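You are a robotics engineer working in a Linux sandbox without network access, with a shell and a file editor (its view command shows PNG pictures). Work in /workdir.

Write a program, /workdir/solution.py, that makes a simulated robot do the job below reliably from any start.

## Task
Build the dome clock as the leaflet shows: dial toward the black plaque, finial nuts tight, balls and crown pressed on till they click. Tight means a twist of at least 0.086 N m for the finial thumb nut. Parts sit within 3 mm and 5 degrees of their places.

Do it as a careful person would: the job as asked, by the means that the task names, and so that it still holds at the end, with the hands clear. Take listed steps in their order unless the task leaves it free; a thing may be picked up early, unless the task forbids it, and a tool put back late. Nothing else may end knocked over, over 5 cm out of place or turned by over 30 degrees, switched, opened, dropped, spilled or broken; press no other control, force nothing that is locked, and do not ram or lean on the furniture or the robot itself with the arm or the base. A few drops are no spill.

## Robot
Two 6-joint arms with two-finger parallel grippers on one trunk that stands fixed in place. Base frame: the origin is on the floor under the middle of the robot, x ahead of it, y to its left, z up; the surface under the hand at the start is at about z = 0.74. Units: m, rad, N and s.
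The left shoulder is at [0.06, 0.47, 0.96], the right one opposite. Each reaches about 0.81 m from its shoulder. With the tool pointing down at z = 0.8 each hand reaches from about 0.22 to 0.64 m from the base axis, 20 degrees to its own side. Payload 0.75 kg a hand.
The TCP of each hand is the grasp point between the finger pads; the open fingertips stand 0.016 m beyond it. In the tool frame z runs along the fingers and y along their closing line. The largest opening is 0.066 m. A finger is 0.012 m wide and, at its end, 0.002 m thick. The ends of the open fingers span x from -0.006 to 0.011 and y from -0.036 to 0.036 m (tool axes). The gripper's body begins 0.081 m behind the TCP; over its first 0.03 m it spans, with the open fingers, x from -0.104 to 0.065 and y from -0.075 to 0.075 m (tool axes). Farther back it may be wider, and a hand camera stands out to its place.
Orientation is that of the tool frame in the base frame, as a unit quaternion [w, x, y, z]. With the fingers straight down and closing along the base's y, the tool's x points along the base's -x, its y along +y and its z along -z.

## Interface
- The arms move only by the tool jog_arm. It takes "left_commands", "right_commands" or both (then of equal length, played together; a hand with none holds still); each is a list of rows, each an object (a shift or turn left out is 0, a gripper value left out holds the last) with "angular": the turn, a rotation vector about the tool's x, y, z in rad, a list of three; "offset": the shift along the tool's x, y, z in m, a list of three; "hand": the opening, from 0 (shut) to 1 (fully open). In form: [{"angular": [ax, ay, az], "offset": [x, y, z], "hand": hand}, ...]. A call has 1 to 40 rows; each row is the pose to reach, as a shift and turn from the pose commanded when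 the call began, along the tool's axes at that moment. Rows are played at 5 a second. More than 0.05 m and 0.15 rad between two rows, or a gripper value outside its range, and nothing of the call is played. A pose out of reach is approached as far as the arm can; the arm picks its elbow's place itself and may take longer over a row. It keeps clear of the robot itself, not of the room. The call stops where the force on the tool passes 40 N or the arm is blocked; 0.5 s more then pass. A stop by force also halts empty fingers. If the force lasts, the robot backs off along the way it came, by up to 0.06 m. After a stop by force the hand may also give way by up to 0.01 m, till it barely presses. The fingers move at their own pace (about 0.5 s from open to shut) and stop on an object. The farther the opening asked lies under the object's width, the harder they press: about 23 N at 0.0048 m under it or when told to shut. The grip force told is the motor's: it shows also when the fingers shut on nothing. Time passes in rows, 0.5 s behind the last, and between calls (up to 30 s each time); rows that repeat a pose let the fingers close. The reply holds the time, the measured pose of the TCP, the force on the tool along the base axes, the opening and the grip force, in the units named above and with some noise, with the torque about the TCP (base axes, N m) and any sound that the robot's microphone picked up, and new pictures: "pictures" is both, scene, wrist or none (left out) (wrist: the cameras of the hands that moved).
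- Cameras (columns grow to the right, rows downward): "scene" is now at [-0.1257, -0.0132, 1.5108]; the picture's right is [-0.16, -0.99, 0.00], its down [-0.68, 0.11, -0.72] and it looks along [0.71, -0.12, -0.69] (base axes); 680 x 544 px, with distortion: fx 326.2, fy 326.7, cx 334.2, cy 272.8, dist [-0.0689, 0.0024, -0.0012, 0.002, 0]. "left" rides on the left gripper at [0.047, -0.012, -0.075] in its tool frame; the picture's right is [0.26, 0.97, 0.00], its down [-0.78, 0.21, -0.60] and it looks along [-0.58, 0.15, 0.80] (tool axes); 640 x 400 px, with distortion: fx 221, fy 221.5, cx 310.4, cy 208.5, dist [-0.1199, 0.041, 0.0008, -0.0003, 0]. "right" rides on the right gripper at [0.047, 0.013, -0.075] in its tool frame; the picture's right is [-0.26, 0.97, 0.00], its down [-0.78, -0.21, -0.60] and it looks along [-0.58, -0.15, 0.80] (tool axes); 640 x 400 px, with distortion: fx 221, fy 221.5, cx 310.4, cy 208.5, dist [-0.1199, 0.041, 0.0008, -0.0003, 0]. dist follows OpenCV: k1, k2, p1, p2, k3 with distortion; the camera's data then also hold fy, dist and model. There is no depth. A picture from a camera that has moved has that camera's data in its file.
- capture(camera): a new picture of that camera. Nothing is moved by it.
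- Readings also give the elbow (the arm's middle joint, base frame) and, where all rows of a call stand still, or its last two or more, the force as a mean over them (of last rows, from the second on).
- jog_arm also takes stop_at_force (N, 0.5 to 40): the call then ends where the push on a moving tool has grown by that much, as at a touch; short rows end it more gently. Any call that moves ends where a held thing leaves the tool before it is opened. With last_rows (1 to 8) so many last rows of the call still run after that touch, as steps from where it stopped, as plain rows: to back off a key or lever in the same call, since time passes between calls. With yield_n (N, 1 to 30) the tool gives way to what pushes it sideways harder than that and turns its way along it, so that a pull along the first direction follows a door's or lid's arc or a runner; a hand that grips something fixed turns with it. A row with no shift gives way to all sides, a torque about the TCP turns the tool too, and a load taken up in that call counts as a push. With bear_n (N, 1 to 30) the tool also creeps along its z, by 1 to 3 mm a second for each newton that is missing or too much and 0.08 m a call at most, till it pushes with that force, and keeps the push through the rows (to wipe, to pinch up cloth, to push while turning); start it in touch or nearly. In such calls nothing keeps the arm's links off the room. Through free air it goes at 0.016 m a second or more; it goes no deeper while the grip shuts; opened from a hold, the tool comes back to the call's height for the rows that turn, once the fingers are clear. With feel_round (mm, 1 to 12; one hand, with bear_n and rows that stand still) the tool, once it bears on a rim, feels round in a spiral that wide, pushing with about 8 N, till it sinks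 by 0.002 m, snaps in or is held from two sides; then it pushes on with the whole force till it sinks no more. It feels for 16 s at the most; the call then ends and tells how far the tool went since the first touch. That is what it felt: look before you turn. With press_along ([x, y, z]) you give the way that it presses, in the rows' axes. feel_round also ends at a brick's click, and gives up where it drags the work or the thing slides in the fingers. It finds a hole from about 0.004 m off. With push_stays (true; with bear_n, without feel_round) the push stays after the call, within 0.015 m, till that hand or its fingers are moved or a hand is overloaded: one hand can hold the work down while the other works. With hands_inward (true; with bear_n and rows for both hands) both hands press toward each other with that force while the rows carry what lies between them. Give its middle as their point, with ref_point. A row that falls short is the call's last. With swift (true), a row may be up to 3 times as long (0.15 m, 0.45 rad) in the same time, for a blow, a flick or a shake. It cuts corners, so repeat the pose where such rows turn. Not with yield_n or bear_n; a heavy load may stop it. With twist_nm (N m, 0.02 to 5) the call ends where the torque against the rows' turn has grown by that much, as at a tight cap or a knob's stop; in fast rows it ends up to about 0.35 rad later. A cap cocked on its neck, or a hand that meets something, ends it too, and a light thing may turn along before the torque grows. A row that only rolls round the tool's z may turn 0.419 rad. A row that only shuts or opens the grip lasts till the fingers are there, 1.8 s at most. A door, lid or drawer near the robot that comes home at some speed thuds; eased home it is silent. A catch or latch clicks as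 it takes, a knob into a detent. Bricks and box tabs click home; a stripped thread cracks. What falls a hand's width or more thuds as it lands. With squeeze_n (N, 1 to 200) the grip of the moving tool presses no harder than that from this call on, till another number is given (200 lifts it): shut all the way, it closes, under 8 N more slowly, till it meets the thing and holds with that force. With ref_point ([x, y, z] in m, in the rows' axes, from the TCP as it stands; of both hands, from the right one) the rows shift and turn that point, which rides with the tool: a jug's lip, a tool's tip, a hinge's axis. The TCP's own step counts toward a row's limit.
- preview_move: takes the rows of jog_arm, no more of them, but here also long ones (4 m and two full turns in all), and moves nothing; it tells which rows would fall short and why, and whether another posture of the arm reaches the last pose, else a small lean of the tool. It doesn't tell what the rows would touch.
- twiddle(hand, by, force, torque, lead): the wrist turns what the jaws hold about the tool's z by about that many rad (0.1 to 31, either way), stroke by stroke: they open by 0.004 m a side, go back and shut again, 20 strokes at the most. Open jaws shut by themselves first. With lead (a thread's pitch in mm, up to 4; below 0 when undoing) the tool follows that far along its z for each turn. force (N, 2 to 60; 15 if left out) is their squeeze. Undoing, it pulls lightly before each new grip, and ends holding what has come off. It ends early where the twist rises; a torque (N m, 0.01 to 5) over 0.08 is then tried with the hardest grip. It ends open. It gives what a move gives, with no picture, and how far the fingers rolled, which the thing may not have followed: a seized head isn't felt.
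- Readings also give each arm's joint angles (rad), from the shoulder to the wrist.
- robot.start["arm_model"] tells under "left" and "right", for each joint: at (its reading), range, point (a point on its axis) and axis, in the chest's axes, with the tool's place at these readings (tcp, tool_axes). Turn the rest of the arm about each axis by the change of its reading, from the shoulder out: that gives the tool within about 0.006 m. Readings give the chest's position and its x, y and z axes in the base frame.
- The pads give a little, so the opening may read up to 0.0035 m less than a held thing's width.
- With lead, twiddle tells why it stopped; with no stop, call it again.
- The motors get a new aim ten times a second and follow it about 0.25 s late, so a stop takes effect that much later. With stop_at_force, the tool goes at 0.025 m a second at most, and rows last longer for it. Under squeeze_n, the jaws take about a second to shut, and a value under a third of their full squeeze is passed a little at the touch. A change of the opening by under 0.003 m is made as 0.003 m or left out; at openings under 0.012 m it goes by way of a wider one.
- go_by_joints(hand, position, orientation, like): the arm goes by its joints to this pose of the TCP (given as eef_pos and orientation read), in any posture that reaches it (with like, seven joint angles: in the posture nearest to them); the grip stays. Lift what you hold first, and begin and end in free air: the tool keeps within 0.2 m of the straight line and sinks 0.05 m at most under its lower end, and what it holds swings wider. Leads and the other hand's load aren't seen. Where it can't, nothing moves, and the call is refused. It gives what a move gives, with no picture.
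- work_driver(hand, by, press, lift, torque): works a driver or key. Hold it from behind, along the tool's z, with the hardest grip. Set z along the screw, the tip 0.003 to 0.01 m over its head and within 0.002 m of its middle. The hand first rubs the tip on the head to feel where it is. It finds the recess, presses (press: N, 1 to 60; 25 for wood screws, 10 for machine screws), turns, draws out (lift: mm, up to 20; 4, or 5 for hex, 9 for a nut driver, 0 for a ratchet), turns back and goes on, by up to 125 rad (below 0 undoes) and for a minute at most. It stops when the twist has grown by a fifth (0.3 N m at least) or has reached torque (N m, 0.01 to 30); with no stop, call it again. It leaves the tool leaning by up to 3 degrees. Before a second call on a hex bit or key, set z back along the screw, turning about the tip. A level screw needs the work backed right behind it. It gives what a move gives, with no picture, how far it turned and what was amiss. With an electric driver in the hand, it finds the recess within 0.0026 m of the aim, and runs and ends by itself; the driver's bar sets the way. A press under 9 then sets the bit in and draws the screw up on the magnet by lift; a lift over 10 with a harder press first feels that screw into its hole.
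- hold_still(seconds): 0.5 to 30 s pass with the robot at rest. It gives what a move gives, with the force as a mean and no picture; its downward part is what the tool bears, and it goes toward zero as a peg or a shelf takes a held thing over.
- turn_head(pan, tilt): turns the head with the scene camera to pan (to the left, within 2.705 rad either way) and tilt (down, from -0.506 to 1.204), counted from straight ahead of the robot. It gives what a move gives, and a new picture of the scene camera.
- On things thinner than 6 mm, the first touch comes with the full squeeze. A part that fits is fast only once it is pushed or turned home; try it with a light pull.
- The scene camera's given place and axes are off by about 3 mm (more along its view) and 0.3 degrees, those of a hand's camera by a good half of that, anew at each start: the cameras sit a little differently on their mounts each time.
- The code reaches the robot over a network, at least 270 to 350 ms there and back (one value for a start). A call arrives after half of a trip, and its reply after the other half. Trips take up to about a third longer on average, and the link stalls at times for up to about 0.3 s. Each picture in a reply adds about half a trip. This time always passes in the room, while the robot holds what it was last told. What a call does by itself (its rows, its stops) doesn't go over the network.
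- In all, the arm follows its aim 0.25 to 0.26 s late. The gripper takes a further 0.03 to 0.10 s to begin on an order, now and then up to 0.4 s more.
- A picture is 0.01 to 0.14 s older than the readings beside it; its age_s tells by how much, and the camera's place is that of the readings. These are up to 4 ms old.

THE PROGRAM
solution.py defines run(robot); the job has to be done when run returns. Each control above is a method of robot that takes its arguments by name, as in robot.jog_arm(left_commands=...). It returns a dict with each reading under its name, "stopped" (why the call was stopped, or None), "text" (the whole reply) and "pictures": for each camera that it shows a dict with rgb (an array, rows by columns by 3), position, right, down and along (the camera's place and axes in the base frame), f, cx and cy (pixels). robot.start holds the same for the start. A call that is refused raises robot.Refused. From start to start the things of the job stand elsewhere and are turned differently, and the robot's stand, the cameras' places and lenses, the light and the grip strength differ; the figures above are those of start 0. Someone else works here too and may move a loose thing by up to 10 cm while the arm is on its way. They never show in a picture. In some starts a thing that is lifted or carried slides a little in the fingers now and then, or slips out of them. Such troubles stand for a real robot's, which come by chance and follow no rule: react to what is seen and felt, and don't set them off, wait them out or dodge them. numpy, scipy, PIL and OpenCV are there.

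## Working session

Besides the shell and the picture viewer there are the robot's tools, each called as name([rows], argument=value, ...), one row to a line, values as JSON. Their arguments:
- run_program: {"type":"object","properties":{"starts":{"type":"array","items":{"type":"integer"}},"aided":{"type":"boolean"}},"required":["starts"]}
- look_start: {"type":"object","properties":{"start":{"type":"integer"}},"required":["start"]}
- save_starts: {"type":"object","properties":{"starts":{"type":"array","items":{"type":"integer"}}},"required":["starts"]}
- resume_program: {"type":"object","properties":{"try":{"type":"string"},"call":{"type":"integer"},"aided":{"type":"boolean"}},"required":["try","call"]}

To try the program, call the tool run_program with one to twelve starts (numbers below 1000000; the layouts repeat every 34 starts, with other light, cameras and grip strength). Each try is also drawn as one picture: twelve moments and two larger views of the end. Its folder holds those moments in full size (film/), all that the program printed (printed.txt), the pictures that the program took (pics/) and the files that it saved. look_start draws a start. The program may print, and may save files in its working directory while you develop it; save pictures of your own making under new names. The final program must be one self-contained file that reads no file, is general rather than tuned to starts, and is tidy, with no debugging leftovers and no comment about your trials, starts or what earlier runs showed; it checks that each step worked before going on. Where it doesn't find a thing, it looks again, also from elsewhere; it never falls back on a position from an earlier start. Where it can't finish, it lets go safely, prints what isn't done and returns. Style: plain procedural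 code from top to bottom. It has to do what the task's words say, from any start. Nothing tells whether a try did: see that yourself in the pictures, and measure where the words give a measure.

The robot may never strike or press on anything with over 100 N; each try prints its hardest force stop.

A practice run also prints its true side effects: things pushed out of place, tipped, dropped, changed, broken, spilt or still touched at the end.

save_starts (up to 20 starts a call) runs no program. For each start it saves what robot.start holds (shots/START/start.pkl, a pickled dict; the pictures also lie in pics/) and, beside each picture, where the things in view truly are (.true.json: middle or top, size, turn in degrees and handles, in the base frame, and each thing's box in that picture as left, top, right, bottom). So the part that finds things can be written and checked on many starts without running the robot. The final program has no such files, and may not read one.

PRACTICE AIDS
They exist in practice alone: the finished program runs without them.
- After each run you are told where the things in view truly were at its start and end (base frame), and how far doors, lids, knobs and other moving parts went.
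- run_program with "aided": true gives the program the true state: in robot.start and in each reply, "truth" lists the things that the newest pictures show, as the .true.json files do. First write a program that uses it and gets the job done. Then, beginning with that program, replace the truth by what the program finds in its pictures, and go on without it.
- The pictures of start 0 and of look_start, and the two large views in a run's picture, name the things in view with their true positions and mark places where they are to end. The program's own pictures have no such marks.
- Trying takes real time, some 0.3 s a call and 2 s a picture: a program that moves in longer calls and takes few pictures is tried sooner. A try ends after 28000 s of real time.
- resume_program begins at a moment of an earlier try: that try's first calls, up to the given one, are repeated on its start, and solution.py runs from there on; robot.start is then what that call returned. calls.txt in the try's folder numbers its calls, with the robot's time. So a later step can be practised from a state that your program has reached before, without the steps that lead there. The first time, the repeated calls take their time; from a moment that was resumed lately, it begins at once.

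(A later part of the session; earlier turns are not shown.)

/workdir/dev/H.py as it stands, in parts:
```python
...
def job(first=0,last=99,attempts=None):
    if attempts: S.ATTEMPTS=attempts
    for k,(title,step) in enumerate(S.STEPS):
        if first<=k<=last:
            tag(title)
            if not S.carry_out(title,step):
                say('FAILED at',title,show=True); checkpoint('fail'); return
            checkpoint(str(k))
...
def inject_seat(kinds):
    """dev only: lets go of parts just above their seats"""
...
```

```bash
cd /workdir; cat src/j_looking.py
```

```text
# ---------------------------------------------------------------- going to look

# Poses of the left hand (the right one mirrors them) from which its camera overlooks the table: x, y, heading, lean.
OVERLOOKS = ((0.36, 0.38, 0, -15), (0.45, 0.42, -90, 0), (0.40, 0.20, -30, -15), (0.40, 0.12, 30, 0))


def take_in(view):
    """Measures what the view shows, and forgets the loose things that it shows to be gone."""
    view["seen"] = notice(view)
    for thing in list(THINGS.values()):
        if thing["where"] == "loose" and thing["name"] not in view["seen"] and gone(thing, view):
            if thing["name"] == "base":
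                raise RuntimeError("the base is no longer where it was")
            lose(thing)
    return view


def look(hand):
    return take_in(picture(hand))


def look_for(thing, hand):
    """Takes a picture with the hand, and tells whether it shows the thing, or None if it shows too little of its place.

    A thing that may have toppled is fitted afresh.
    """
    view = look(hand)
    if thing["name"] not in THINGS or thing["where"] != "loose":
        return thing["name"] in THINGS
    seen = thing["name"] in view["seen"]
    if coarseness(view, middle_of(thing), 0.018) == np.inf:
        return seen or None
    sure = thing["kind"] in ("ball", "platform", "movement", "dome") or thing["stay"].get("examined")
    if thing["kind"] not in RESTS or seen and sure:
        return seen
    return refit(thing, view) or seen


def park():
    for hand in HANDS:
        travel(hand, PARKED)


def overview():
    park()
    return view_of(order("turn_head", pan=0.0, tilt=0.85), "scene")


def rise(hand, height):
    """Straight up, slowly at first."""
    start = tool_now(hand)
    if height > 0.02:
        slide(hand, shifted(start, 0.012 * UP), pace=0.006, learn=False)
    return slide(hand, shifted(start, height * UP), pace=0.015)


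def change_opening(hand, opening):
    """Opens or shuts the empty fingers, higher up if they would meet something on their way."""
    if abs(width_now(hand) - opening) < 0.002:
        return
    cloud = obstacles()
    for _ in range(3):
        widths = np.linspace(width_now(hand), opening, 6)
        if min(clearance(hand, joints_now(hand), width, cloud) for width in widths) > 0.006:
            break
        if not joints_along(hand, [shifted(tool_now(hand), 0.02 * UP)], joints_now(hand)):
            break
        rise(hand, 0.02)
    set_opening(hand, opening)
    if width_now(hand) > opening + 0.003:
        raise RuntimeError("something is caught between the fingers")


def open_wide(hand):
    if not held_by(hand) and width_now(hand) < WIDEST - 0.004:
        change_opening(hand, WIDEST)


def high_views():
    views = []
    for hand in HANDS:
        side = -MIRROR[hand]
        for x, y, heading, lean in () if held_by(hand) else OVERLOOKS:
            tool = pose_of([x, side * y, TABLE + 0.29], tool_rot(side * heading * DEG, lean * DEG))
            views.append(look_from(hand, true_joints(hand, tool)))
    return views


def blocked(point, eye, cloud):
    """True if something stands between the eye and the point's neighbourhood."""
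    line, cloud = unit(eye - point), cloud.T - point
    along = cloud @ line
    near = (along > 0.07) & (along < norm(eye - point))
    return bool((np.linalg.norm(cloud[near] - along[near, None] * line, axis=1) < 0.012).any())


def viewpoint(point, distance, earlier=(), hands=HANDS, side=None, low=False):
    """A hand and its joint angles for a picture of the point from about so far, or None.

    The picture is to be unlike the earlier views, to look along the line 'side' either way if that is given,
    and to be taken from low down if that is asked for.
    """
    options, cloud = [], obstacles()
    sights = [unit(point - view["pose"][:3, 3]) for view in earlier]
    for hand in hands:
        here, busy = joints_now(hand), bool(held_by(hand))
        for lean, heading, more in product((-30, -10, 10, 30, 45), range(0, 360, 20), (0, 0.05, 0.12)):
            rot = tool_rot(heading * DEG, lean * DEG)
            tool = pose_of(point - (distance + more) * rot[:, 2], rot)
            q, sight = true_joints(hand, tool), unit(point - carry(tool, MOUNT[hand][:3, 3]))
            if strain(q) < 2:
                slant = -3 * sight[2] if low else 0.2 * abs(lean - 5) * DEG
                cost = strain(q) + 15 * more + 0.1 * norm(q - here) + slant + 3 * busy
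                cost += sum(2 * np.exp(-(norm(sight - other) / 0.6) ** 2) for other in sights)
                options.append((cost + (0 if side is None else 4 * (1 - abs(sight @ side))), hand, q))
    best = (np.inf, None)
    for cost, hand, q in sorted(options, key=lambda option: option[0]):
        if cost < best[0] and clearance(hand, q, WIDEST, cloud, load_of(hand), 0.03) > 0.02:
            eye = carry(true_tool(hand, q), MOUNT[hand][:3, 3])
            best = min(best, (cost + 3 * blocked(point, eye, cloud), (hand, q)), key=lambda option: option[0])
    return best[1]


def look_from(hand, q):
    open_wide(hand)
    travel(hand, q)
    return picture(hand)


def look_at(point, distance, earlier=(), side=None):
    place = viewpoint(point, distance, earlier, HANDS, side)
    if not place:
        raise RuntimeError("no hand can get a look there")
    return look_from(*place)


def missing():
    return [names for names in ([name for name in group if name not in THINGS] for group in GROUPS) if names]


def vague(name, views, limit):
    clear = (without_others(view, name, glass=True) for view in views)
    return name in THINGS and not any(coarseness(view, middle_of(THINGS[name]), 0.018) < limit for view in clear)


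def confirm(names, views, strict):
    """Adds views from close by till they bear out where the named parts were found.

    What stays vague is dropped, and with 'strict' so are the weak finds.
    """
    first = len(views)
    for _ in range(4):
        count = len(views)
        for name in names:
            if vague(name, views, CLOSE):
                views += close_views([middle_of(THINGS[name])], 0.07, 1, views[first:])
        if len(views) == count:
            break
        find(names, views)
    for thing in [THINGS[name] for name in names if name in THINGS]:
        if strict and thing["weak"] or min(coarseness(view, middle_of(thing)) for view in views) > 1.5 * CLOSE:
            del THINGS[thing["name"]]


def close_views(points, distance, count, earlier=()):
    """So many views of each of the points, as far as the hands can get them, unlike the earlier ones from near by."""
    views = []
    for point in np.array(points):
        for _ in range(count):
            near = [view for view in [*earlier, *views] if norm(view["pose"][:3, 3] - point) < distance + 0.16]
            place = viewpoint(point, distance, near)
            if place:
                views.append(take_in(look_from(*place)))
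    return views


def examine_fallen(name):
    """Looks at a part that was lost from several sides, as it may lie in any way."""
    kind, point = kind_named(name), middle_of(THINGS[name])
    views = close_views([point], 0.08, 4)
    for view in views:
        locate(view)
    clear = [without_others(view, name, glass=True) for view in views]
    clear = [view for view in clear if coarseness(view, point) < np.inf]
    if name in THINGS and len(clear) > 1:
        score, pose = true_rest(clear, kind, point[:2])
        if score > 0.95:
            THINGS[name]["stay"]["sightings"] = []
            put_at_rest(name, pose, 0.001, 0.05)["stay"]["examined"] = True
            for view in views:
                notice(view, [name])


def blind_spots(views):
    """A few places in the midst of those parts of the table that the views hide or show too coarsely."""
    spots, sharpness, chosen = np.c_[ROOM["sought"], np.full(len(ROOM["sought"]), TABLE + 0.008)], 0, []
    for view in views:
        clear = without_others(view, glass=True)
        pixel = np.linalg.norm(spots - view["pose"][:3, 3], axis=1) / view["focal"][0]
        sharpness += in_sight(clear, pixels_of(clear, spots)) * (0.004 / pixel) ** 2
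    free = KDTree(obstacles()[:2].T).query(spots[:, :2], distance_upper_bound=0.02)[0] > 0.008
    spots = spots[(sharpness < 1) & free]
    while len(spots) > 3 and len(chosen) < 4:
        chosen.append(spots[KDTree(spots).query_ball_point(spots, 0.08, return_length=True).argmax()])
        spots = spots[np.linalg.norm(spots - chosen[-1], axis=1) > 0.1]
    return chosen


def more_views(stage, views):
    """Further views in the search for the missing parts, ever farther afield."""
    if stage == 0:
        return []
    if stage == 1:
        return close_views([carry(LOST[name], outer_body(kind_named(name))["middle"])
                            for names in missing() for name in names if name in LOST], 0.17, 3)
    if stage == 2:
        return close_views(blind_spots(views), 0.15, 2)
    if stage == 3:
        return [take_in(view) for view in high_views()]
    return close_views([[x, y, TABLE] for x in (0.28, 0.55) for y in (-0.45, -0.15, 0.15, 0.45)], 0.2, 1)


def search(views):
    """Finds the missing parts: in these views, else round where they were last, else anywhere on the table."""
    for stage in range(5):
        if stage == 3 and any(name not in THINGS for name in GROUPS[-1]):
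            for thing in [THINGS[name] for name in GROUPS[-1] if name in THINGS and THINGS[name]["where"] == "loose"]:
                lose(thing)  # one small part may have been taken for another
        count = len(views)
        views += more_views(stage, views)
        sought = missing() if stage == 0 or len(views) > count else []
        for names in sought:
            find(names, views)
        for names in sought:
            confirm(names, views, stage < 3)
        for name in sum(sought, []):
            if name in THINGS and name in LOST and kind_named(name) not in ("ball", "dome"):
                examine_fallen(name)
        if ["movement"] in sought and "movement" in THINGS and upright(place_of(THINGS["movement"])):
            check_front("movement")
        if not missing():
            return


def survey():
    """Finds everything on the table, and with that the errors of the arms and cameras."""
    for hand in HANDS:
        play(hand, [shifted(aim_of(hand), max(0.01, TABLE + 0.32 - aim_of(hand)[2, 3]) * UP)])
    views = [overview()]
    map_room(views[0])
    find_disc(views[0])
    find_wood(views[0])
    views += high_views()
    for view in views:
        notice(view)
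    find_rods(views, np.pi / 2)
    search(views)
    if "board" in THINGS and "platform" in THINGS:
        if carry(inverse(place_of(THINGS["board"])), middle_of(THINGS["platform"]))[1] < 0:
            turn_about(THINGS["board"])


def take_stock():
    """Looks the table over again after something was lost or moved."""
    view = overview()
    if "base" not in notice(view) or gone(THINGS["base"], view):
        find_disc(view)
        notice(view, ["base"])
    take_in(view)
    find_wood(view)
    if built("pendulum") and not built("dome") or not turn_known():
        settle_base(60 * DEG)
    search([view])


def glance():
    """A look over the table with the head. False if something had been moved, which is then found again."""
    view = take_in(overview())
    unmoved = not missing()
    search([view])
    return unmoved


def settle_base(within):
    """Measures the base from several sides. It may have turned by 'within', which its rods or the platform show."""
    put_disc(place_of(THINGS["base"]), 0.006)
    views, free = [], [hand for hand in HANDS if not held_by(hand)]
    for hand in sorted(free * 2, key=lambda hand: (parked(hand), hand)):
        place = viewpoint(middle_of(THINGS["base"]) + 0.03 * UP, 0.13, views, [hand])
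        if place:
            views.append(look_from(*place))
    if not any(["base" in take_in(view)["seen"] for view in views]):
        raise RuntimeError("the base is not where it was expected")
    if built("platform"):
        examine_top(within)
    else:
        find_rods(views, within if built("pillar") else np.pi / 2)


def check_front(name):
    """Makes sure, from the side, which way the plaque or the dial faces. False if that can't be made out."""
    thing, views = THINGS[name], []
    for count in range(4):
        views.append(take_in(look_at(middle_of(thing), 0.13, views, side=place_of(thing)[:3, 1])))
        if name not in THINGS:
            raise RuntimeError("the %s is not where it was" % name)
        evidence = front_evidence(thing, views)
        if abs(evidence) > (0.8 if count < 3 else 0.3) and (evidence > 0 or count):
            if evidence < 0:
                turn_about(thing)
            return True
    return False


def examine_ball(name):
    """Looks at a loose ball from low down on several sides, till it is clear where its flat with the hole is."""
    views, pose = [], None
    for _ in range(8):
        centre = carry(place_of(THINGS[name]), BALL_CENTRE * UP)
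        place = viewpoint(centre, 0.045, views, low=True)
        if not place:
            break
        view = look_from(*place)
        view["seen"] = notice(view, [other for other in THINGS if other != name])
        if gone(THINGS[name], view):
            break
        views.append(without_others(view, name, glass=True))
        for view in views:
            view["pose"] = camera_pose(view)
        pose, margin = ball_pose(views, centre)
        if margin > 0.18:
            break
    if pose is None:
        lose(THINGS[name])
        raise RuntimeError("the ball is not where it was")
    THINGS[name]["stay"]["sightings"] = []
    put_at_rest(name, pose, 0.001, 0.05)
    for view in views:
        notice(view, [name])


def examine(name, within):
    """Measures a part on the base from two sides, or more at need; it may have turned by 'within'."""
    was, views = place_of(watch("base", doubt_of(0.002, 0.03))), []
    thing = watch(name, doubt_of(0.001))
    pose = place_of(thing)
    for count in range(4):
        views.append(look_at(carry(pose, thing["features"][0][0]["middle"]), 0.075, views))
        notice(views[-1], ["base"])
        slid = (place_of(THINGS["base"])[:3, 3] - was[:3, 3]) * [1, 1, 0]
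        if count and find_turn(thing, shifted(pose, slid), views[::-1], within) >= 2:
            thing["doubts"] = 0
            return thing
    thing["doubts"] = thing.get("doubts", 0) + 1
    fasten(thing, "base", place_of(THINGS["base"]) @ inverse(was) @ pose)
    raise RuntimeError("the %s doesn't show on the base as it should" % name)


def examine_top(within):
    """The platform, or the movement on it, shows how the base stands, also once the nuts hide the rods."""
    top, base = THINGS["movement" if built("movement") else "platform"], THINGS["base"]
    turn = yaw_of(place_of(top)) - yaw_of(place_of(base))
    pose = place_of(examine(top["name"], within))
    put("base", pose_of(place_of(base)[:3, 3], rot_z(yaw_of(pose) - turn)), doubt_of(0.001, 0.01))
    fasten(top, "base", pose)


def sits(thing, heights=(0.0,), needed=1):
    """True if so many close views show the round part where it was put on the clock, or at one of these heights."""
    views, features, spread = [], [(outer_body(thing["kind"]), "any")], doubt_of(0.001, 0.002, 0.01, 0.001)
    for _ in range(needed + 2):
        views.append(look_at(middle_of(thing), 0.07, views))
        poses = [shifted(place_of(thing), height * UP) for height in heights]
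        needed -= any(fit(views[-1], features, pose, spread, (3, 2, 2))["share"] > 0.6 for pose in poses)
        if not needed:
            return True
    return False
```

```bash
cd /workdir/runs; for d in 047_*; do f=$(ls $d/pics | head -1); echo $d $(stat -c %y $d/pics/$f | cut -c12-19) $(stat -c %y $d/printed.txt | cut -c12-19) $(wc -l < $d/calls.txt) $(tail -1 $d/calls.txt | cut -c1-40); done; for d in 046_*; do echo $d $(tail -1 $d/log.txt); done; cat ../src/i_finding.py | head -400
```

```text
047_start424 00:00:00 22:14:08 1167 1167 2094.5 s go_by_joints
047_start425 00:00:00 22:16:38 1184 1184 2196.0 s go_by_joints
047_start426 00:00:00 22:59:07 2248 2248 5299.2 s go_by_joints
047_start427 00:00:00 22:36:31 1413 1413 3289.1 s go_by_joints
047_start428 00:00:00 22:17:19 1213 1213 2305.0 s go_by_joints
047_start429 00:00:00 22:18:15 1278 1278 2341.5 s go_by_joints
047_start430 00:00:00 22:45:41 1596 1596 3927.1 s go_by_joints
047_start431 00:00:00 22:17:02 1203 1203 2328.6 s go_by_joints
047_start432 00:00:00 22:21:02 1395 1395 2502.5 s go_by_joints
047_start433 00:00:00 22:18:44 1322 1322 2371.1 s go_by_joints
047_start434 00:00:00 22:16:23 1169 1169 2170.1 s go_by_joints
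047_start435 00:00:00 22:16:35 1204 1204 2193.2 s go_by_joints
046_start374 calls 272 sim 527 real 569
046_start376 calls 246 sim 486 real 538
046_start380 calls 183 sim 377 real 498
046_start381 calls 181 sim 373 real 481
046_start384 calls 187 sim 404 real 475
046_start385 calls 214 sim 436 real 543
046_start387 calls 188 sim 404 real 512
046_start391 calls 198 sim 391 real 449
046_start398 calls 193 sim 397 real 484
046_start413 calls 163 sim 351 real 452
046_start416 calls 151 sim 312 real 439
046_start420 calls 155 sim 390 real 523


# ---------------------------------------------------------------- finding things in pictures

BOARD_TOP = 0.008
PLATFORM_REST, RACK = 0.0195, (0.05, 0.058)  # its height on the rack, and how far that is from the board's middle
LEAFLET_LEAN = 0.42  # it leans back by a little more than this share of its height
# The parts in the order in which they are sought; the small ones are told apart together.
GROUPS = [["pillar 1", "pillar 2"], ["platform"], ["movement"], ["pendulum"], ["dome"],
          ["ball 1", "ball 2", "ball 3", "ball 4", "nut 1", "nut 2", "crown"]]
# How each kind may rest: the tilt of its axis and its turn about that (degrees), the count of headings to try,
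# and how unlikely that is.
RESTS = {"ball": [(0, 0, 1, 0)], "nut": [(90, 0, 12, 0), (0, 0, 1, 0.12)], "crown": [(90, 0, 12, 0)],
         "pillar": [(0, 0, 1, 0), (90, 0, 18, 0.1)], "pendulum": [(0, 0, 32, 0), (35, 0, 30, 0.05), (111, 0, 24, 0.1)],
         "platform": [(0, 0, 24, 0)], "dome": [(0, 0, 1, 0)],
         "movement": [(0, 0, 16, 0)] + [(90, turn, 16, 0.05) for turn in (-90, 90, -14, -166)]}
CLOSE = 0.001  # a view is a close one where its pixels are smaller than this
BALL_RADIUS, BALL_CENTRE = 0.0103, 0.0084
BALL_TILTS = (0, 51, 71, 101, 124, 153, 180)  # at these a ball lies still
CIRCLE = np.c_[np.cos(np.arange(48) * np.pi / 24), np.sin(np.arange(48) * np.pi / 24)]
# Points on the base's plaque and on the movement's dial: neither is brass, and both face their own -y.
FRONTS = {"base": box_piece((-9, -3, 3, 9), (-76.3,), (11.5, 13)),
          "movement": box_piece((-16, -8, 8, 16), (-18.4,), (24, 47))}


def largest_blob(mask):
    labels, _ = ndimage.label(ndimage.binary_opening(mask > 0.5, iterations=2))
    sizes = np.bincount(labels.ravel(), minlength=2)
    return np.argwhere(labels == 1 + sizes[1:].argmax())[:, ::-1]


def map_room(view):
    """Finds the table top and the leaflet that stands on it in the head's picture."""
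    top = largest_blob(view["table"])
    if len(top) < 5000:
        raise RuntimeError("the table is not in sight")
    edges = ConvexHull(points_at_height(view, top, TABLE)[:, :2]).equations
    grid = np.stack(np.meshgrid(np.arange(0.1, 0.9, 0.01), np.arange(-0.8, 0.8, 0.01)), -1).reshape(-1, 2)
    below = points_at_height(view, np.stack(np.meshgrid(*map(np.arange, view["table"].shape[::-1])), -1), TABLE)
    room, shown = [-(points[..., :2] @ edges[:, :2].T + edges[:, 2]).max(-1) for points in (grid, below)]
    shown = shown > 0.01
    sides = edges[edges[:, 0] > -0.8]
    sought = np.minimum(-(grid @ sides[:, :2].T + sides[:, 2]).max(-1), np.minimum(room + 0.09, grid[:, 0] - 0.13))
    labels, _ = ndimage.label(view["rgb"].min(2) > 1.25 * np.median(sample(view["rgb"], top[None, ::20])[..., 1]))
    sheet = shown & (labels == 1 + np.bincount(labels[shown], minlength=2)[1:].argmax())
    paper = largest_blob(ndimage.binary_closing(sheet, iterations=6))
    if len(paper) > 500:
        foot = np.array([(x, paper[paper[:, 0] == x, 1].max()) for x in np.unique(paper[:, 0])])
        foot = level = points_at_height(view, foot, TABLE)[:, :2]
        for limit in (0.04, 0.015, 0.006):
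            slope, front = np.polyfit(level[:, 1], level[:, 0], 1)
            level = foot[foot[:, 0] < front + slope * foot[:, 1] + limit]
        wall = grid[(np.abs(grid[:, 0] - front - slope * grid[:, 1] - 0.05) < 0.055)
                    & (grid[:, 1] > level[:, 1].min() - 0.02) & (grid[:, 1] < level[:, 1].max() + 0.02)]
        rising = np.r_[LEAFLET_LEAN * unit(np.array([1, -slope])), 1]
        ROOM["leaflet"] = np.array([[x, y, TABLE] + height * rising
                                    for x, y in wall[::2] for height in np.arange(0, 0.29, 0.02)])
        ROOM["stand"] = body_of(ROOM["leaflet"])
        sheet = cv2.fillConvexPoly(np.zeros_like(view["covered"]), cv2.convexHull(paper.astype(np.int32)), 1)
        shown &= sheet == 0
        behind = sample(sheet, pixels_of(view, np.c_[grid, np.full(len(grid), TABLE)])[None])[0] > 0
        before = np.where(behind, 0, KDTree(wall).query(grid)[0])
        room, sought = np.minimum(room, before), np.minimum(sought, before + 0.01)
    near = np.min([np.linalg.norm(grid - SHOULDER[hand][:2], axis=1) for hand in HANDS], axis=0) < 0.78
    free = near & (room > 0.001)
    ROOM.update(table=grid[free], inside=room[free], sought=grid[near & (sought > 0.025)], shown=shown)


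def find_wood(view):
    """Finds the board and the crown's block in the head's picture, by their colour and sizes."""
    wood = ndimage.binary_closing(view["wood"] * ROOM["shown"], iterations=2)
    for name, height, least, turn in (("board", BOARD_TOP, 1000, 0.06), ("block", 0.015, 60, 0.3)):
        blob = largest_blob(wood)
        if name not in THINGS and len(blob) > least:
            top = points_at_height(view, blob, TABLE + height)[:, :2]
            (x, y), (long, wide), angle = cv2.minAreaRect(top.astype(np.float32))
            put(name, pose_of([x, y, TABLE], rot_z((angle + 90 * (wide > long)) * DEG)), doubt_of(0.008, turn))
        if name in THINGS:
            grown = place_of(THINGS[name]) @ np.diag([1.2, 1.2, 1.2, 1])
            wood &= paint(view, KINDS[name]["solid"], grown, np.zeros_like(view["covered"])) == 0


def find_disc(view):
    """Finds the base in the head's picture as the largest patch of brass; how it is turned stays open."""
    blob = largest_blob(view["brass"] * ROOM["shown"])
    if len(blob) < 400:
        raise RuntimeError("the base is not in sight")
    middle = np.median(points_at_height(view, blob, TABLE + 0.02), axis=0)
    turn = place_of(THINGS["base"])[:3, :3] if "base" in THINGS else None
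    put_disc(pose_of([middle[0], middle[1], TABLE], turn), 0.015)


def find_rods(views, within):
    """Turns the base, by 'within' at most, so that its rods stand where the views show thin pale tips."""
    base, yaws = place_of(THINGS["base"]), np.arange(-within, within, DEG)
    tips = np.array([carry(spun(base, yaw), box_piece((-ROD, ROD), (0,), (ROD_TOP - 10, ROD_TOP - 4))) for yaw in yaws])
    for view in views:
        locate(view)
        blue = view["rgb"][..., 2]
        thin = blue - cv2.morphologyEx(blue, cv2.MORPH_OPEN, np.ones((9, 9)))
        view["thin"] = np.clip(cv2.GaussianBlur(thin, (0, 0), 1.5), 0, 30)
    THINGS["base"]["stay"]["sightings"] = []
    put("base", spun(base, yaws[votes(views, tips, "thin")[0].sum(1).argmax()]), doubt_of(0.002, 0.04))
    for view in views:
        notice(view, ["base"])


def support(kind, spots):
    """How high above the table a thing rests at these spots: on the board, or the platform on the board's rack."""
    if "board" not in THINGS:
        return np.zeros(spots.shape[:-1])
    board = place_of(THINGS["board"])
    local = np.abs((spots - board[:2, 3]) @ board[:2, :2])
    racked = (np.abs(local - RACK) < 0.025).all(-1) & (kind == "platform")
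    return np.where(racked, PLATFORM_REST, (local < [0.115, 0.085]).all(-1) * BOARD_TOP)


def brass_spots(views, kind, count):
    """The places where most views agree on brass at the height of such a thing's middle."""
    low, high = ROOM["sought"].min(0) - 0.02, ROOM["sought"].max(0) + 0.02
    grid = np.stack(np.meshgrid(*[np.arange(a, b, 0.003) for a, b in zip(low, high)]), -1)
    height = {"pendulum": 0.016, "nut": 0.008, "crown": 0.008}.get(kind, outer_body(kind)["middle"][2])
    shown, seen = votes(views, np.dstack([grid, TABLE + height + support(kind, grid)]))
    share = ndimage.gaussian_filter(shown / (seen + 0.3), {"pendulum": 4, "platform": 5, "movement": 4}.get(kind, 1.5))
    peaks = (share == ndimage.maximum_filter(share, 7)) & (share > 0.2)
    spots = grid[peaks][np.argsort(-share[peaks])]
    beside = np.linalg.norm(spots - place_of(THINGS["base"])[:2, 3], axis=1) > BASE_RADIUS
    return spots[beside & (KDTree(ROOM["sought"]).query(spots)[0] < 0.01)][:count]


def coarseness(view, point, radius=0.0):
    """The size of a pixel at the point; infinite unless it is in sight, with what lies within the radius."""
    points = point + radius * np.array([[0, 0, 0], [1, 0, 0], [-1, 0, 0], [0, 1, 0], [0, -1, 0]])
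    if not in_sight(view, pixels_of(view, points)).all():
        return np.inf
    return norm(point - view["pose"][:3, 3]) / view["focal"][0]


def likeness(views, kind, pose):
    """How well such a thing at about this pose explains the nearest views, and where they would have it."""
    body, stuff = KINDS[kind]["features"][0]
    sizes = np.array([coarseness(view, carry(pose, body["middle"])) for view in views])
    total, weights, place = 0.0, 1e-9, 1e-9 * pose[:3, 3]
    for k in np.argsort(sizes)[:min(4, np.isfinite(sizes).sum())]:
        score, moved = match(views[k], body, stuff, pose, 0.006 + 0.2 * body["radius"])
        total, weights, place = total + score / sizes[k], weights + 1 / sizes[k], place + moved[:3, 3] / sizes[k]
    return total / (weights + 50), pose_of(place / weights, pose[:3, :3])


def ways_to_rest(kind):
    """The turns with which such a thing may rest, and how unlikely each is."""
    return [(rot_z(k * 2 * np.pi / count) @ rot_y(tilt * DEG) @ rot_z(turn * DEG), odd)
            for tilt, turn, count, odd in RESTS[kind]
            for k in range(count if tilt else count // max(KINDS[kind]["turns"], 1))]


def rests_at(views, kind, spot, ways=None):
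    """The ways in which such a thing may rest at the spot, each with its score, the likeliest first."""
    options = []
    for rot, odd in ways or ways_to_rest(kind):
        score, pose = likeness(views, kind, shifted(resting(kind, spot, rot), support(kind, spot) * UP))
        options.append((score - odd, pose))
    return sorted(options, key=lambda option: -option[0])


def joint_fit(views, kind, pose, spread):
    """Fits a thing to the edges in all the views at once: how well they bear it out, and its pose."""
    features, fixed = KINDS[kind]["features"], doubt_of(1e-6, 1e-6, 1e-6, 1e-6)
    edges, widest = [(body, "any") for body, _ in features], 8 + 0.4 * outer_body(kind)["radius"] / MM
    for reach in np.geomspace(widest, 2, 16).round():
        fits = [fit(view, features[:1] if reach > 7 else edges, pose, fixed, (reach,)) for view in views]
        pose = twisted(pose, np.linalg.solve(sum(found["information"] for found in fits) + np.diag(spread ** -2),
                                             sum(found["pull"] for found in fits)))
    shares = [fit(view, edges, pose, doubt_of(0.0005, 0.01, 0.01, 0.0005), (2, 2))["share"] for view in views]
    return np.mean(shares) + likeness(views, kind, pose)[0] / 2, pose


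def true_rest(views, kind, spot):
    """How a part lies at the spot by several close views: in a usual way, unless it clearly leans on something."""
    rots = Rotation.random(1500 if KINDS[kind]["turns"] else 300, random_state=0).as_matrix()
    anyhow = rests_at(views, kind, spot, [(rot, 0) for rot in rots if kind != "platform" or rot[2, 2] > 0.5])
    usual = rests_at(views, kind, spot)
    level = [joint_fit(views, kind, pose, doubt_of(0.002, 0.1, 1e-4, 1e-4)) for _, pose in usual[:8]]
    leaning = [joint_fit(views, kind, pose, doubt_of(0.002, 0.1, 0.1, 0.002)) for _, pose in usual[:3] + anyhow[:12]]
    return max(level + [(score - 0.08, pose) for score, pose in leaning], key=lambda option: option[0])


def outline_contrast(view, body, pose, shifts):
    """For each shift of the body: how much of its outline lies on a change of colour, and how much is in sight."""
    eye = carry(inverse(pose), view["pose"][:3, 3])
    points, _, out = outline(body, eye, 0.002 / norm(eye), 0.0005 / norm(eye))
    inner, outer = [pixels_of(view, shifts[:, None] + carry(pose, points + side * MM * out)) for side in (-1.3, 1.3)]
    change = np.linalg.norm(sample(view["rgb"], inner) - sample(view["rgb"], outer), axis=2)
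    sight = in_sight(view, outer)
    return np.array([(np.minimum(change / 30, 1) * sight).mean(1), sight.mean(1)])


def seek_on_deck(views, kind):
    """How well the views bear out that such a thing has fallen onto the base's deck, and its pose there."""
    body, views, options = outer_body(kind), [without_others(view, "base") for view in views], []
    shifts = MM * np.array([(x, y, DECK) for x, y in product(range(-58, 59, 2), repeat=2) if 18 < np.hypot(x, y) < 58])
    for rot, _ in ways_to_rest(kind):
        pose = resting(kind, place_of(THINGS["base"])[:2, 3], rot)
        contrast, sight = sum(outline_contrast(view, body, pose, shifts) for view in views)
        pose = shifted(pose, shifts[np.argmax(contrast / (sight + 0.5))])
        for view in views * 2:
            found = fit(view, [(body, "any")], pose, doubt_of(0.001, 0.1), (3, 2))
            pose = between(pose, found["pose"], 0.6)
        fits = [fit(view, [(body, "any")], pose, doubt_of(0.0005, 0.02), (2, 2)) for view in views]
        shares = [found["share"] for found in fits if found["count"] > 12]
        options.append((sum(shares) / max(len(shares), 3), pose))
    return max(options, key=lambda option: option[0])


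def edge_fit(view, kind, pose):
    """The share of the outline that a close view bears out once a resting thing is fitted from here, and the fit."""
    features = KINDS[kind]["features"]
    spread = doubt_of(0.002, 0.2 if KINDS[kind]["turns"] or not upright(pose) else 0.002)
    found = fit(view, features, pose, spread, (8, 6, 4, 3, 2))
    plain = fit(view, [(body, "any") for body, _ in features], found["pose"], spread / 3, (3, 2))
    return (found["share"] + plain["share"]) / 2, found["pose"]


def likeliest(views, kind, spot):
    """The score and pose of the best way for such a thing to rest at the spot; a small one's edges count too."""
    options = rests_at(views, kind, spot)
    sizes = [coarseness(view, carry(options[0][1], outer_body(kind)["middle"]), 0.018) for view in views]
    if min(sizes) > CLOSE or kind not in map(kind_named, GROUPS[-1]):
        return options[0]
    fits = [(score, *edge_fit(views[np.argmin(sizes)], kind, pose)) for score, pose in options[:6]]
    return max(((score + share - 0.6, pose) for score, share, pose in fits), key=lambda option: option[0])


def put_at_rest(name, pose, shift, turn):
    """Notes a thing on the table; the turn of a round one that stands upright doesn't matter."""
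    return put(name, pose, doubt_of(shift, turn if KINDS[kind_named(name)]["turns"] or not upright(pose) else 0.002))


def find(names, views):
    """Seeks the named things among the brass that nothing else accounts for, and that no other kind explains better.

    A small part that matches poorly though it was seen from close by is a weak find.
    """
    kinds = [kind_named(name) for name in names]
    rivals = {kind_named(name) for group in GROUPS if names[0] in group for name in group}
    for name in set(names) & set(THINGS):
        THINGS.pop(name)["stay"]["sightings"] = []
    for view in views:
        locate(view)
    clear = [without_others(view, glass=True) for view in views]
    spots = brass_spots(clear, kinds[0], 2 * len(names) + 6)
    rests = {kind: [likeliest(clear, kind, spot) for spot in spots] for kind in rivals}
    scores = {kind: np.array([score for score, _ in rests[kind]]) for kind in rivals}
    best = np.max(list(scores.values()), axis=0)
    table = np.array([scores[kind] - 2 * np.maximum(best - scores[kind] - 0.12, 0) for kind in kinds])
    near = [min(coarseness(view, np.r_[spot, TABLE]) for view in views) < 1.5 * CLOSE for spot in spots]
    weak = (table < 0.62) & np.array(near, bool) & (names[0] in GROUPS[-1])
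    for row, column in zip(*linear_sum_assignment(table - 0.25 * weak, maximize=True)):
        if table[row, column] > 0.4:
            put_at_rest(names[row], rests[kinds[row]][column][1], 0.004, 0.25)["weak"] = weak[row, column]
    for view in views:
        notice(view, names)


def refit(thing, view):
    """Fits the likeliest ways of resting to the edges in a close view, and keeps the best. False if none suits."""
    name, kind, was, best = thing["name"], thing["kind"], place_of(thing), (0.0, None)
    clear = without_others(view, name)
    for bonus, pose in [(0.1, was)] + [(0.0, pose) for _, pose in rests_at([clear], kind, middle_of(thing)[:2])[:6]]:
        share, pose = edge_fit(clear, kind, pose)
        best = max(best, (share + likeness([clear], kind, pose)[0] + bonus, pose), key=lambda option: option[0])
    if best[0] < 1.05:
        return False
    if np.abs(twist_between(was, best[1])[3:]).max() > 0.05 or gap(was, best[1]) > 0.002:
        thing["stay"]["sightings"] = []
        put_at_rest(name, best[1], 0.002, 0.05)
    elif name in view["seen"]:
        return True
    return bool(notice(view, [name]))


def find_turn(thing, first, views, within):
    """Finds how a part on the base is turned and tilted, by fits from many guesses round the first."""
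    rocks = thing["kind"] == "pendulum"
    spread = doubt_of(0.0007, 0.05, 0.04 if rocks else 0.003, 0.0004)

    def best_at(yaws):
        options = []
        for yaw, *tilt in product(yaws, *[(-0.06, 0, 0.06) if rocks else (0,)] * 2):
            guess = twisted(pose_of(first[:3, 3], rot_z(yaw)), np.r_[0, 0, 0, tilt, 0])
            found = fit(views[0], thing["features"], guess, spread, (4, 3, 2))
            counts = [fit(view, thing["features"], found["pose"], spread / 4, (2,))["count"] for view in views[1:]]
            options.append((found["count"] + sum(counts), found["pose"]))
        return max(options, key=lambda option: option[0])

    for view in views:
        locate(view)
    count, pose = best_at(yaw_of(first) + np.arange(-within, within + DEG, 4 * DEG))
    if rocks and len(views) > 1 and 0 < len(riders(thing["name"])) < 4:
        # Its arms are all alike, so only the balls show whether it has spun farther.
        quarters = yaw_of(pose) + np.array([-0.5, 0.5, 1]) * np.pi
        farther = best_at(sorted(quarters, key=lambda yaw: abs(wrap(yaw - yaw_of(first)))))
        if farther[0] > 1.15 * count:
            pose = farther[1]
    features, where = thing["features"], thing["where"]
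    put(thing["name"], pose, spread / [1, 1, 1, 2, 2, 2]).update(features=features, where=where)
    return sum(thing["name"] in notice(view, [thing["name"]]) for view in views)


def front_evidence(thing, views):
    """Above 0 if the views show the plaque or the dial where the thing's pose has it, below 0 if it is opposite."""
    evidence = 0.0
    for sign, pose in ((1, place_of(thing)), (-1, spun(place_of(thing), np.pi))):
        points = carry(pose, FRONTS[thing["kind"]])
        for view in views:
            facing = -unit(view["pose"][:3, 3] - points[0]) @ pose[:3, 1]
            blueness, seen = votes([without_others(view, thing["name"])], points[None], "blueness")
            if facing > 0.3 and seen.all():
                sharp = min(1.5, 0.001 / coarseness(view, points[0]))
                evidence += sign * facing * sharp * np.clip((np.median(blueness) - 0.53) / 0.15, -1.5, 1.5)
    return evidence


def square_to(directions):
    """Two directions that are square to each of these, and to one another."""
    first = unit(np.cross(directions, [0.6, 0.48, 0.64]))
    return np.stack([first, np.cross(directions, first)], -2)


def ball_rim(view, centre):
    """A ball's centre by the view, the ways from there to its outline, and how far that lies outside a sphere's."""
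    for reach in (8, 5, 4):
        out = CIRCLE @ square_to(unit(view["pose"][:3, 3] - centre))
        pixels = pixels_of(view, centre + BALL_RADIUS * out)
        slope = (pixels_of(view, centre + (BALL_RADIUS + MM) * out) - pixels) / MM
        offsets, found = edge_offsets(view, pixels, unit(slope), "brass", reach)
        if found.sum() < len(CIRCLE) / 2:
            return None
        offsets, out, step = (offsets / np.linalg.norm(slope, axis=1))[found], out[found], np.zeros(4)
        slopes = np.c_[out, np.ones(len(out))]
        for width in (0.002, 0.001, 0.0005, 0.0004):
            weighted = slopes.T / (1 + ((offsets - slopes @ step) / width) ** 2) ** 2
            step = np.linalg.solve(weighted @ slopes + np.diag([0.1, 0.1, 0.1, 3]), weighted @ offsets)
        centre = centre + step[:3]
    return centre, out, offsets - slopes @ step


def flat_evidence(view, flats, centre, out, offsets):
    """For each way that a ball's flat may face: does the outline show a cut there, and the picture a dark hole?"""
    beyond = np.arccos(BALL_CENTRE / BALL_RADIUS) - np.arccos(np.clip(flats @ out.T, -1, 1))
    cut = BALL_RADIUS * (np.cos(np.maximum(beyond, 0)) - 1)
    by_outline = (np.log1p((offsets / 0.0005) ** 2) - np.log1p(((offsets - cut) / 0.0005) ** 2)).sum(1) / 25
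    middles, ring = centre + BALL_CENTRE * flats[:, None], MM * CIRCLE[::3] @ square_to(flats)
    hole, face = pixels_of(view, middles + np.hstack([0.8 * ring, 1.9 * ring])), pixels_of(view, middles + 4.6 * ring)
    light = np.log(view["rgb"][..., 0] + 12)
    dark = np.percentile(sample(light, face), 20, axis=1) - np.percentile(sample(light, hole), 20, axis=1)
    facing = (unit(view["pose"][:3, 3] - middles[:, 0]) * flats).sum(1) * in_sight(view, face).all(1)
    return by_outline + 2 * np.clip((facing - 0.25) / 0.3, 0, 1) * (np.clip(dark, -0.05, 0.5) - 0.15)


def ball_pose(views, centre):
    """How a ball at about this centre lies by these views, and by what margin; None if fewer than three show it."""
    rots = np.array([rot_z(heading) @ rot_y(tilt * DEG) for tilt in BALL_TILTS
                     for heading in np.arange(0, 360 if tilt else 1, 5) * DEG])
    rims = [(view, rim) for view in views for rim in [ball_rim(view, centre)] if rim]
    if len(rims) < 3:
        return None, 0.0
    squares = [square_to(unit(rim[0] - view["pose"][:3, 3])) for view, rim in rims]
    across = np.hstack([square @ rim[0] for square, (_, rim) in zip(squares, rims)])
    centre = np.linalg.lstsq(np.vstack(squares), across, rcond=None)[0]
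    floor = TABLE + support("ball", centre[:2])
    scores = sum(flat_evidence(view, -rots[:, :, 2], *rim) for view, rim in rims)
    scores[0] += np.clip((floor + 0.00915 - centre[2]) / 0.004, -0.3, 0.25)  # on its flat a ball stands lower
    best = scores.argmax()
    centre[2] = floor + (BALL_RADIUS if best else BALL_CENTRE)
    others = rots[:, :, 2] @ rots[best, :, 2] < np.cos(35 * DEG)
    return pose_of(centre - BALL_CENTRE * rots[best, :, 2], rots[best]), scores[best] - scores[others].max()


def turn_about(thing):
    """Takes a thing's front to be where its back was thought to be; what it carries stays where it is."""
    for rider in riders(thing["name"]):
        rider["mount"] = spun(np.eye(4), np.pi) @ rider["mount"]
    put(thing["name"], spun(place_of(thing), np.pi), doubt_of(0.002, 0.03))
```

```bash
cd /workdir; cat > solution.py <<'E'
import sys; sys.path.insert(0,'/workdir/dev')
from H import *
@guarded
def run(robot):
    s=int(os.getcwd().split('start')[-1]); K=('platform','pendulum','ball','pillar','nut','movement','crown')
    inject_seat([K[s%7],K[(s+3)%7]])
    job(attempts=4)
E
cd dev; python -c "import du,H"
```

```text
(no output)
```

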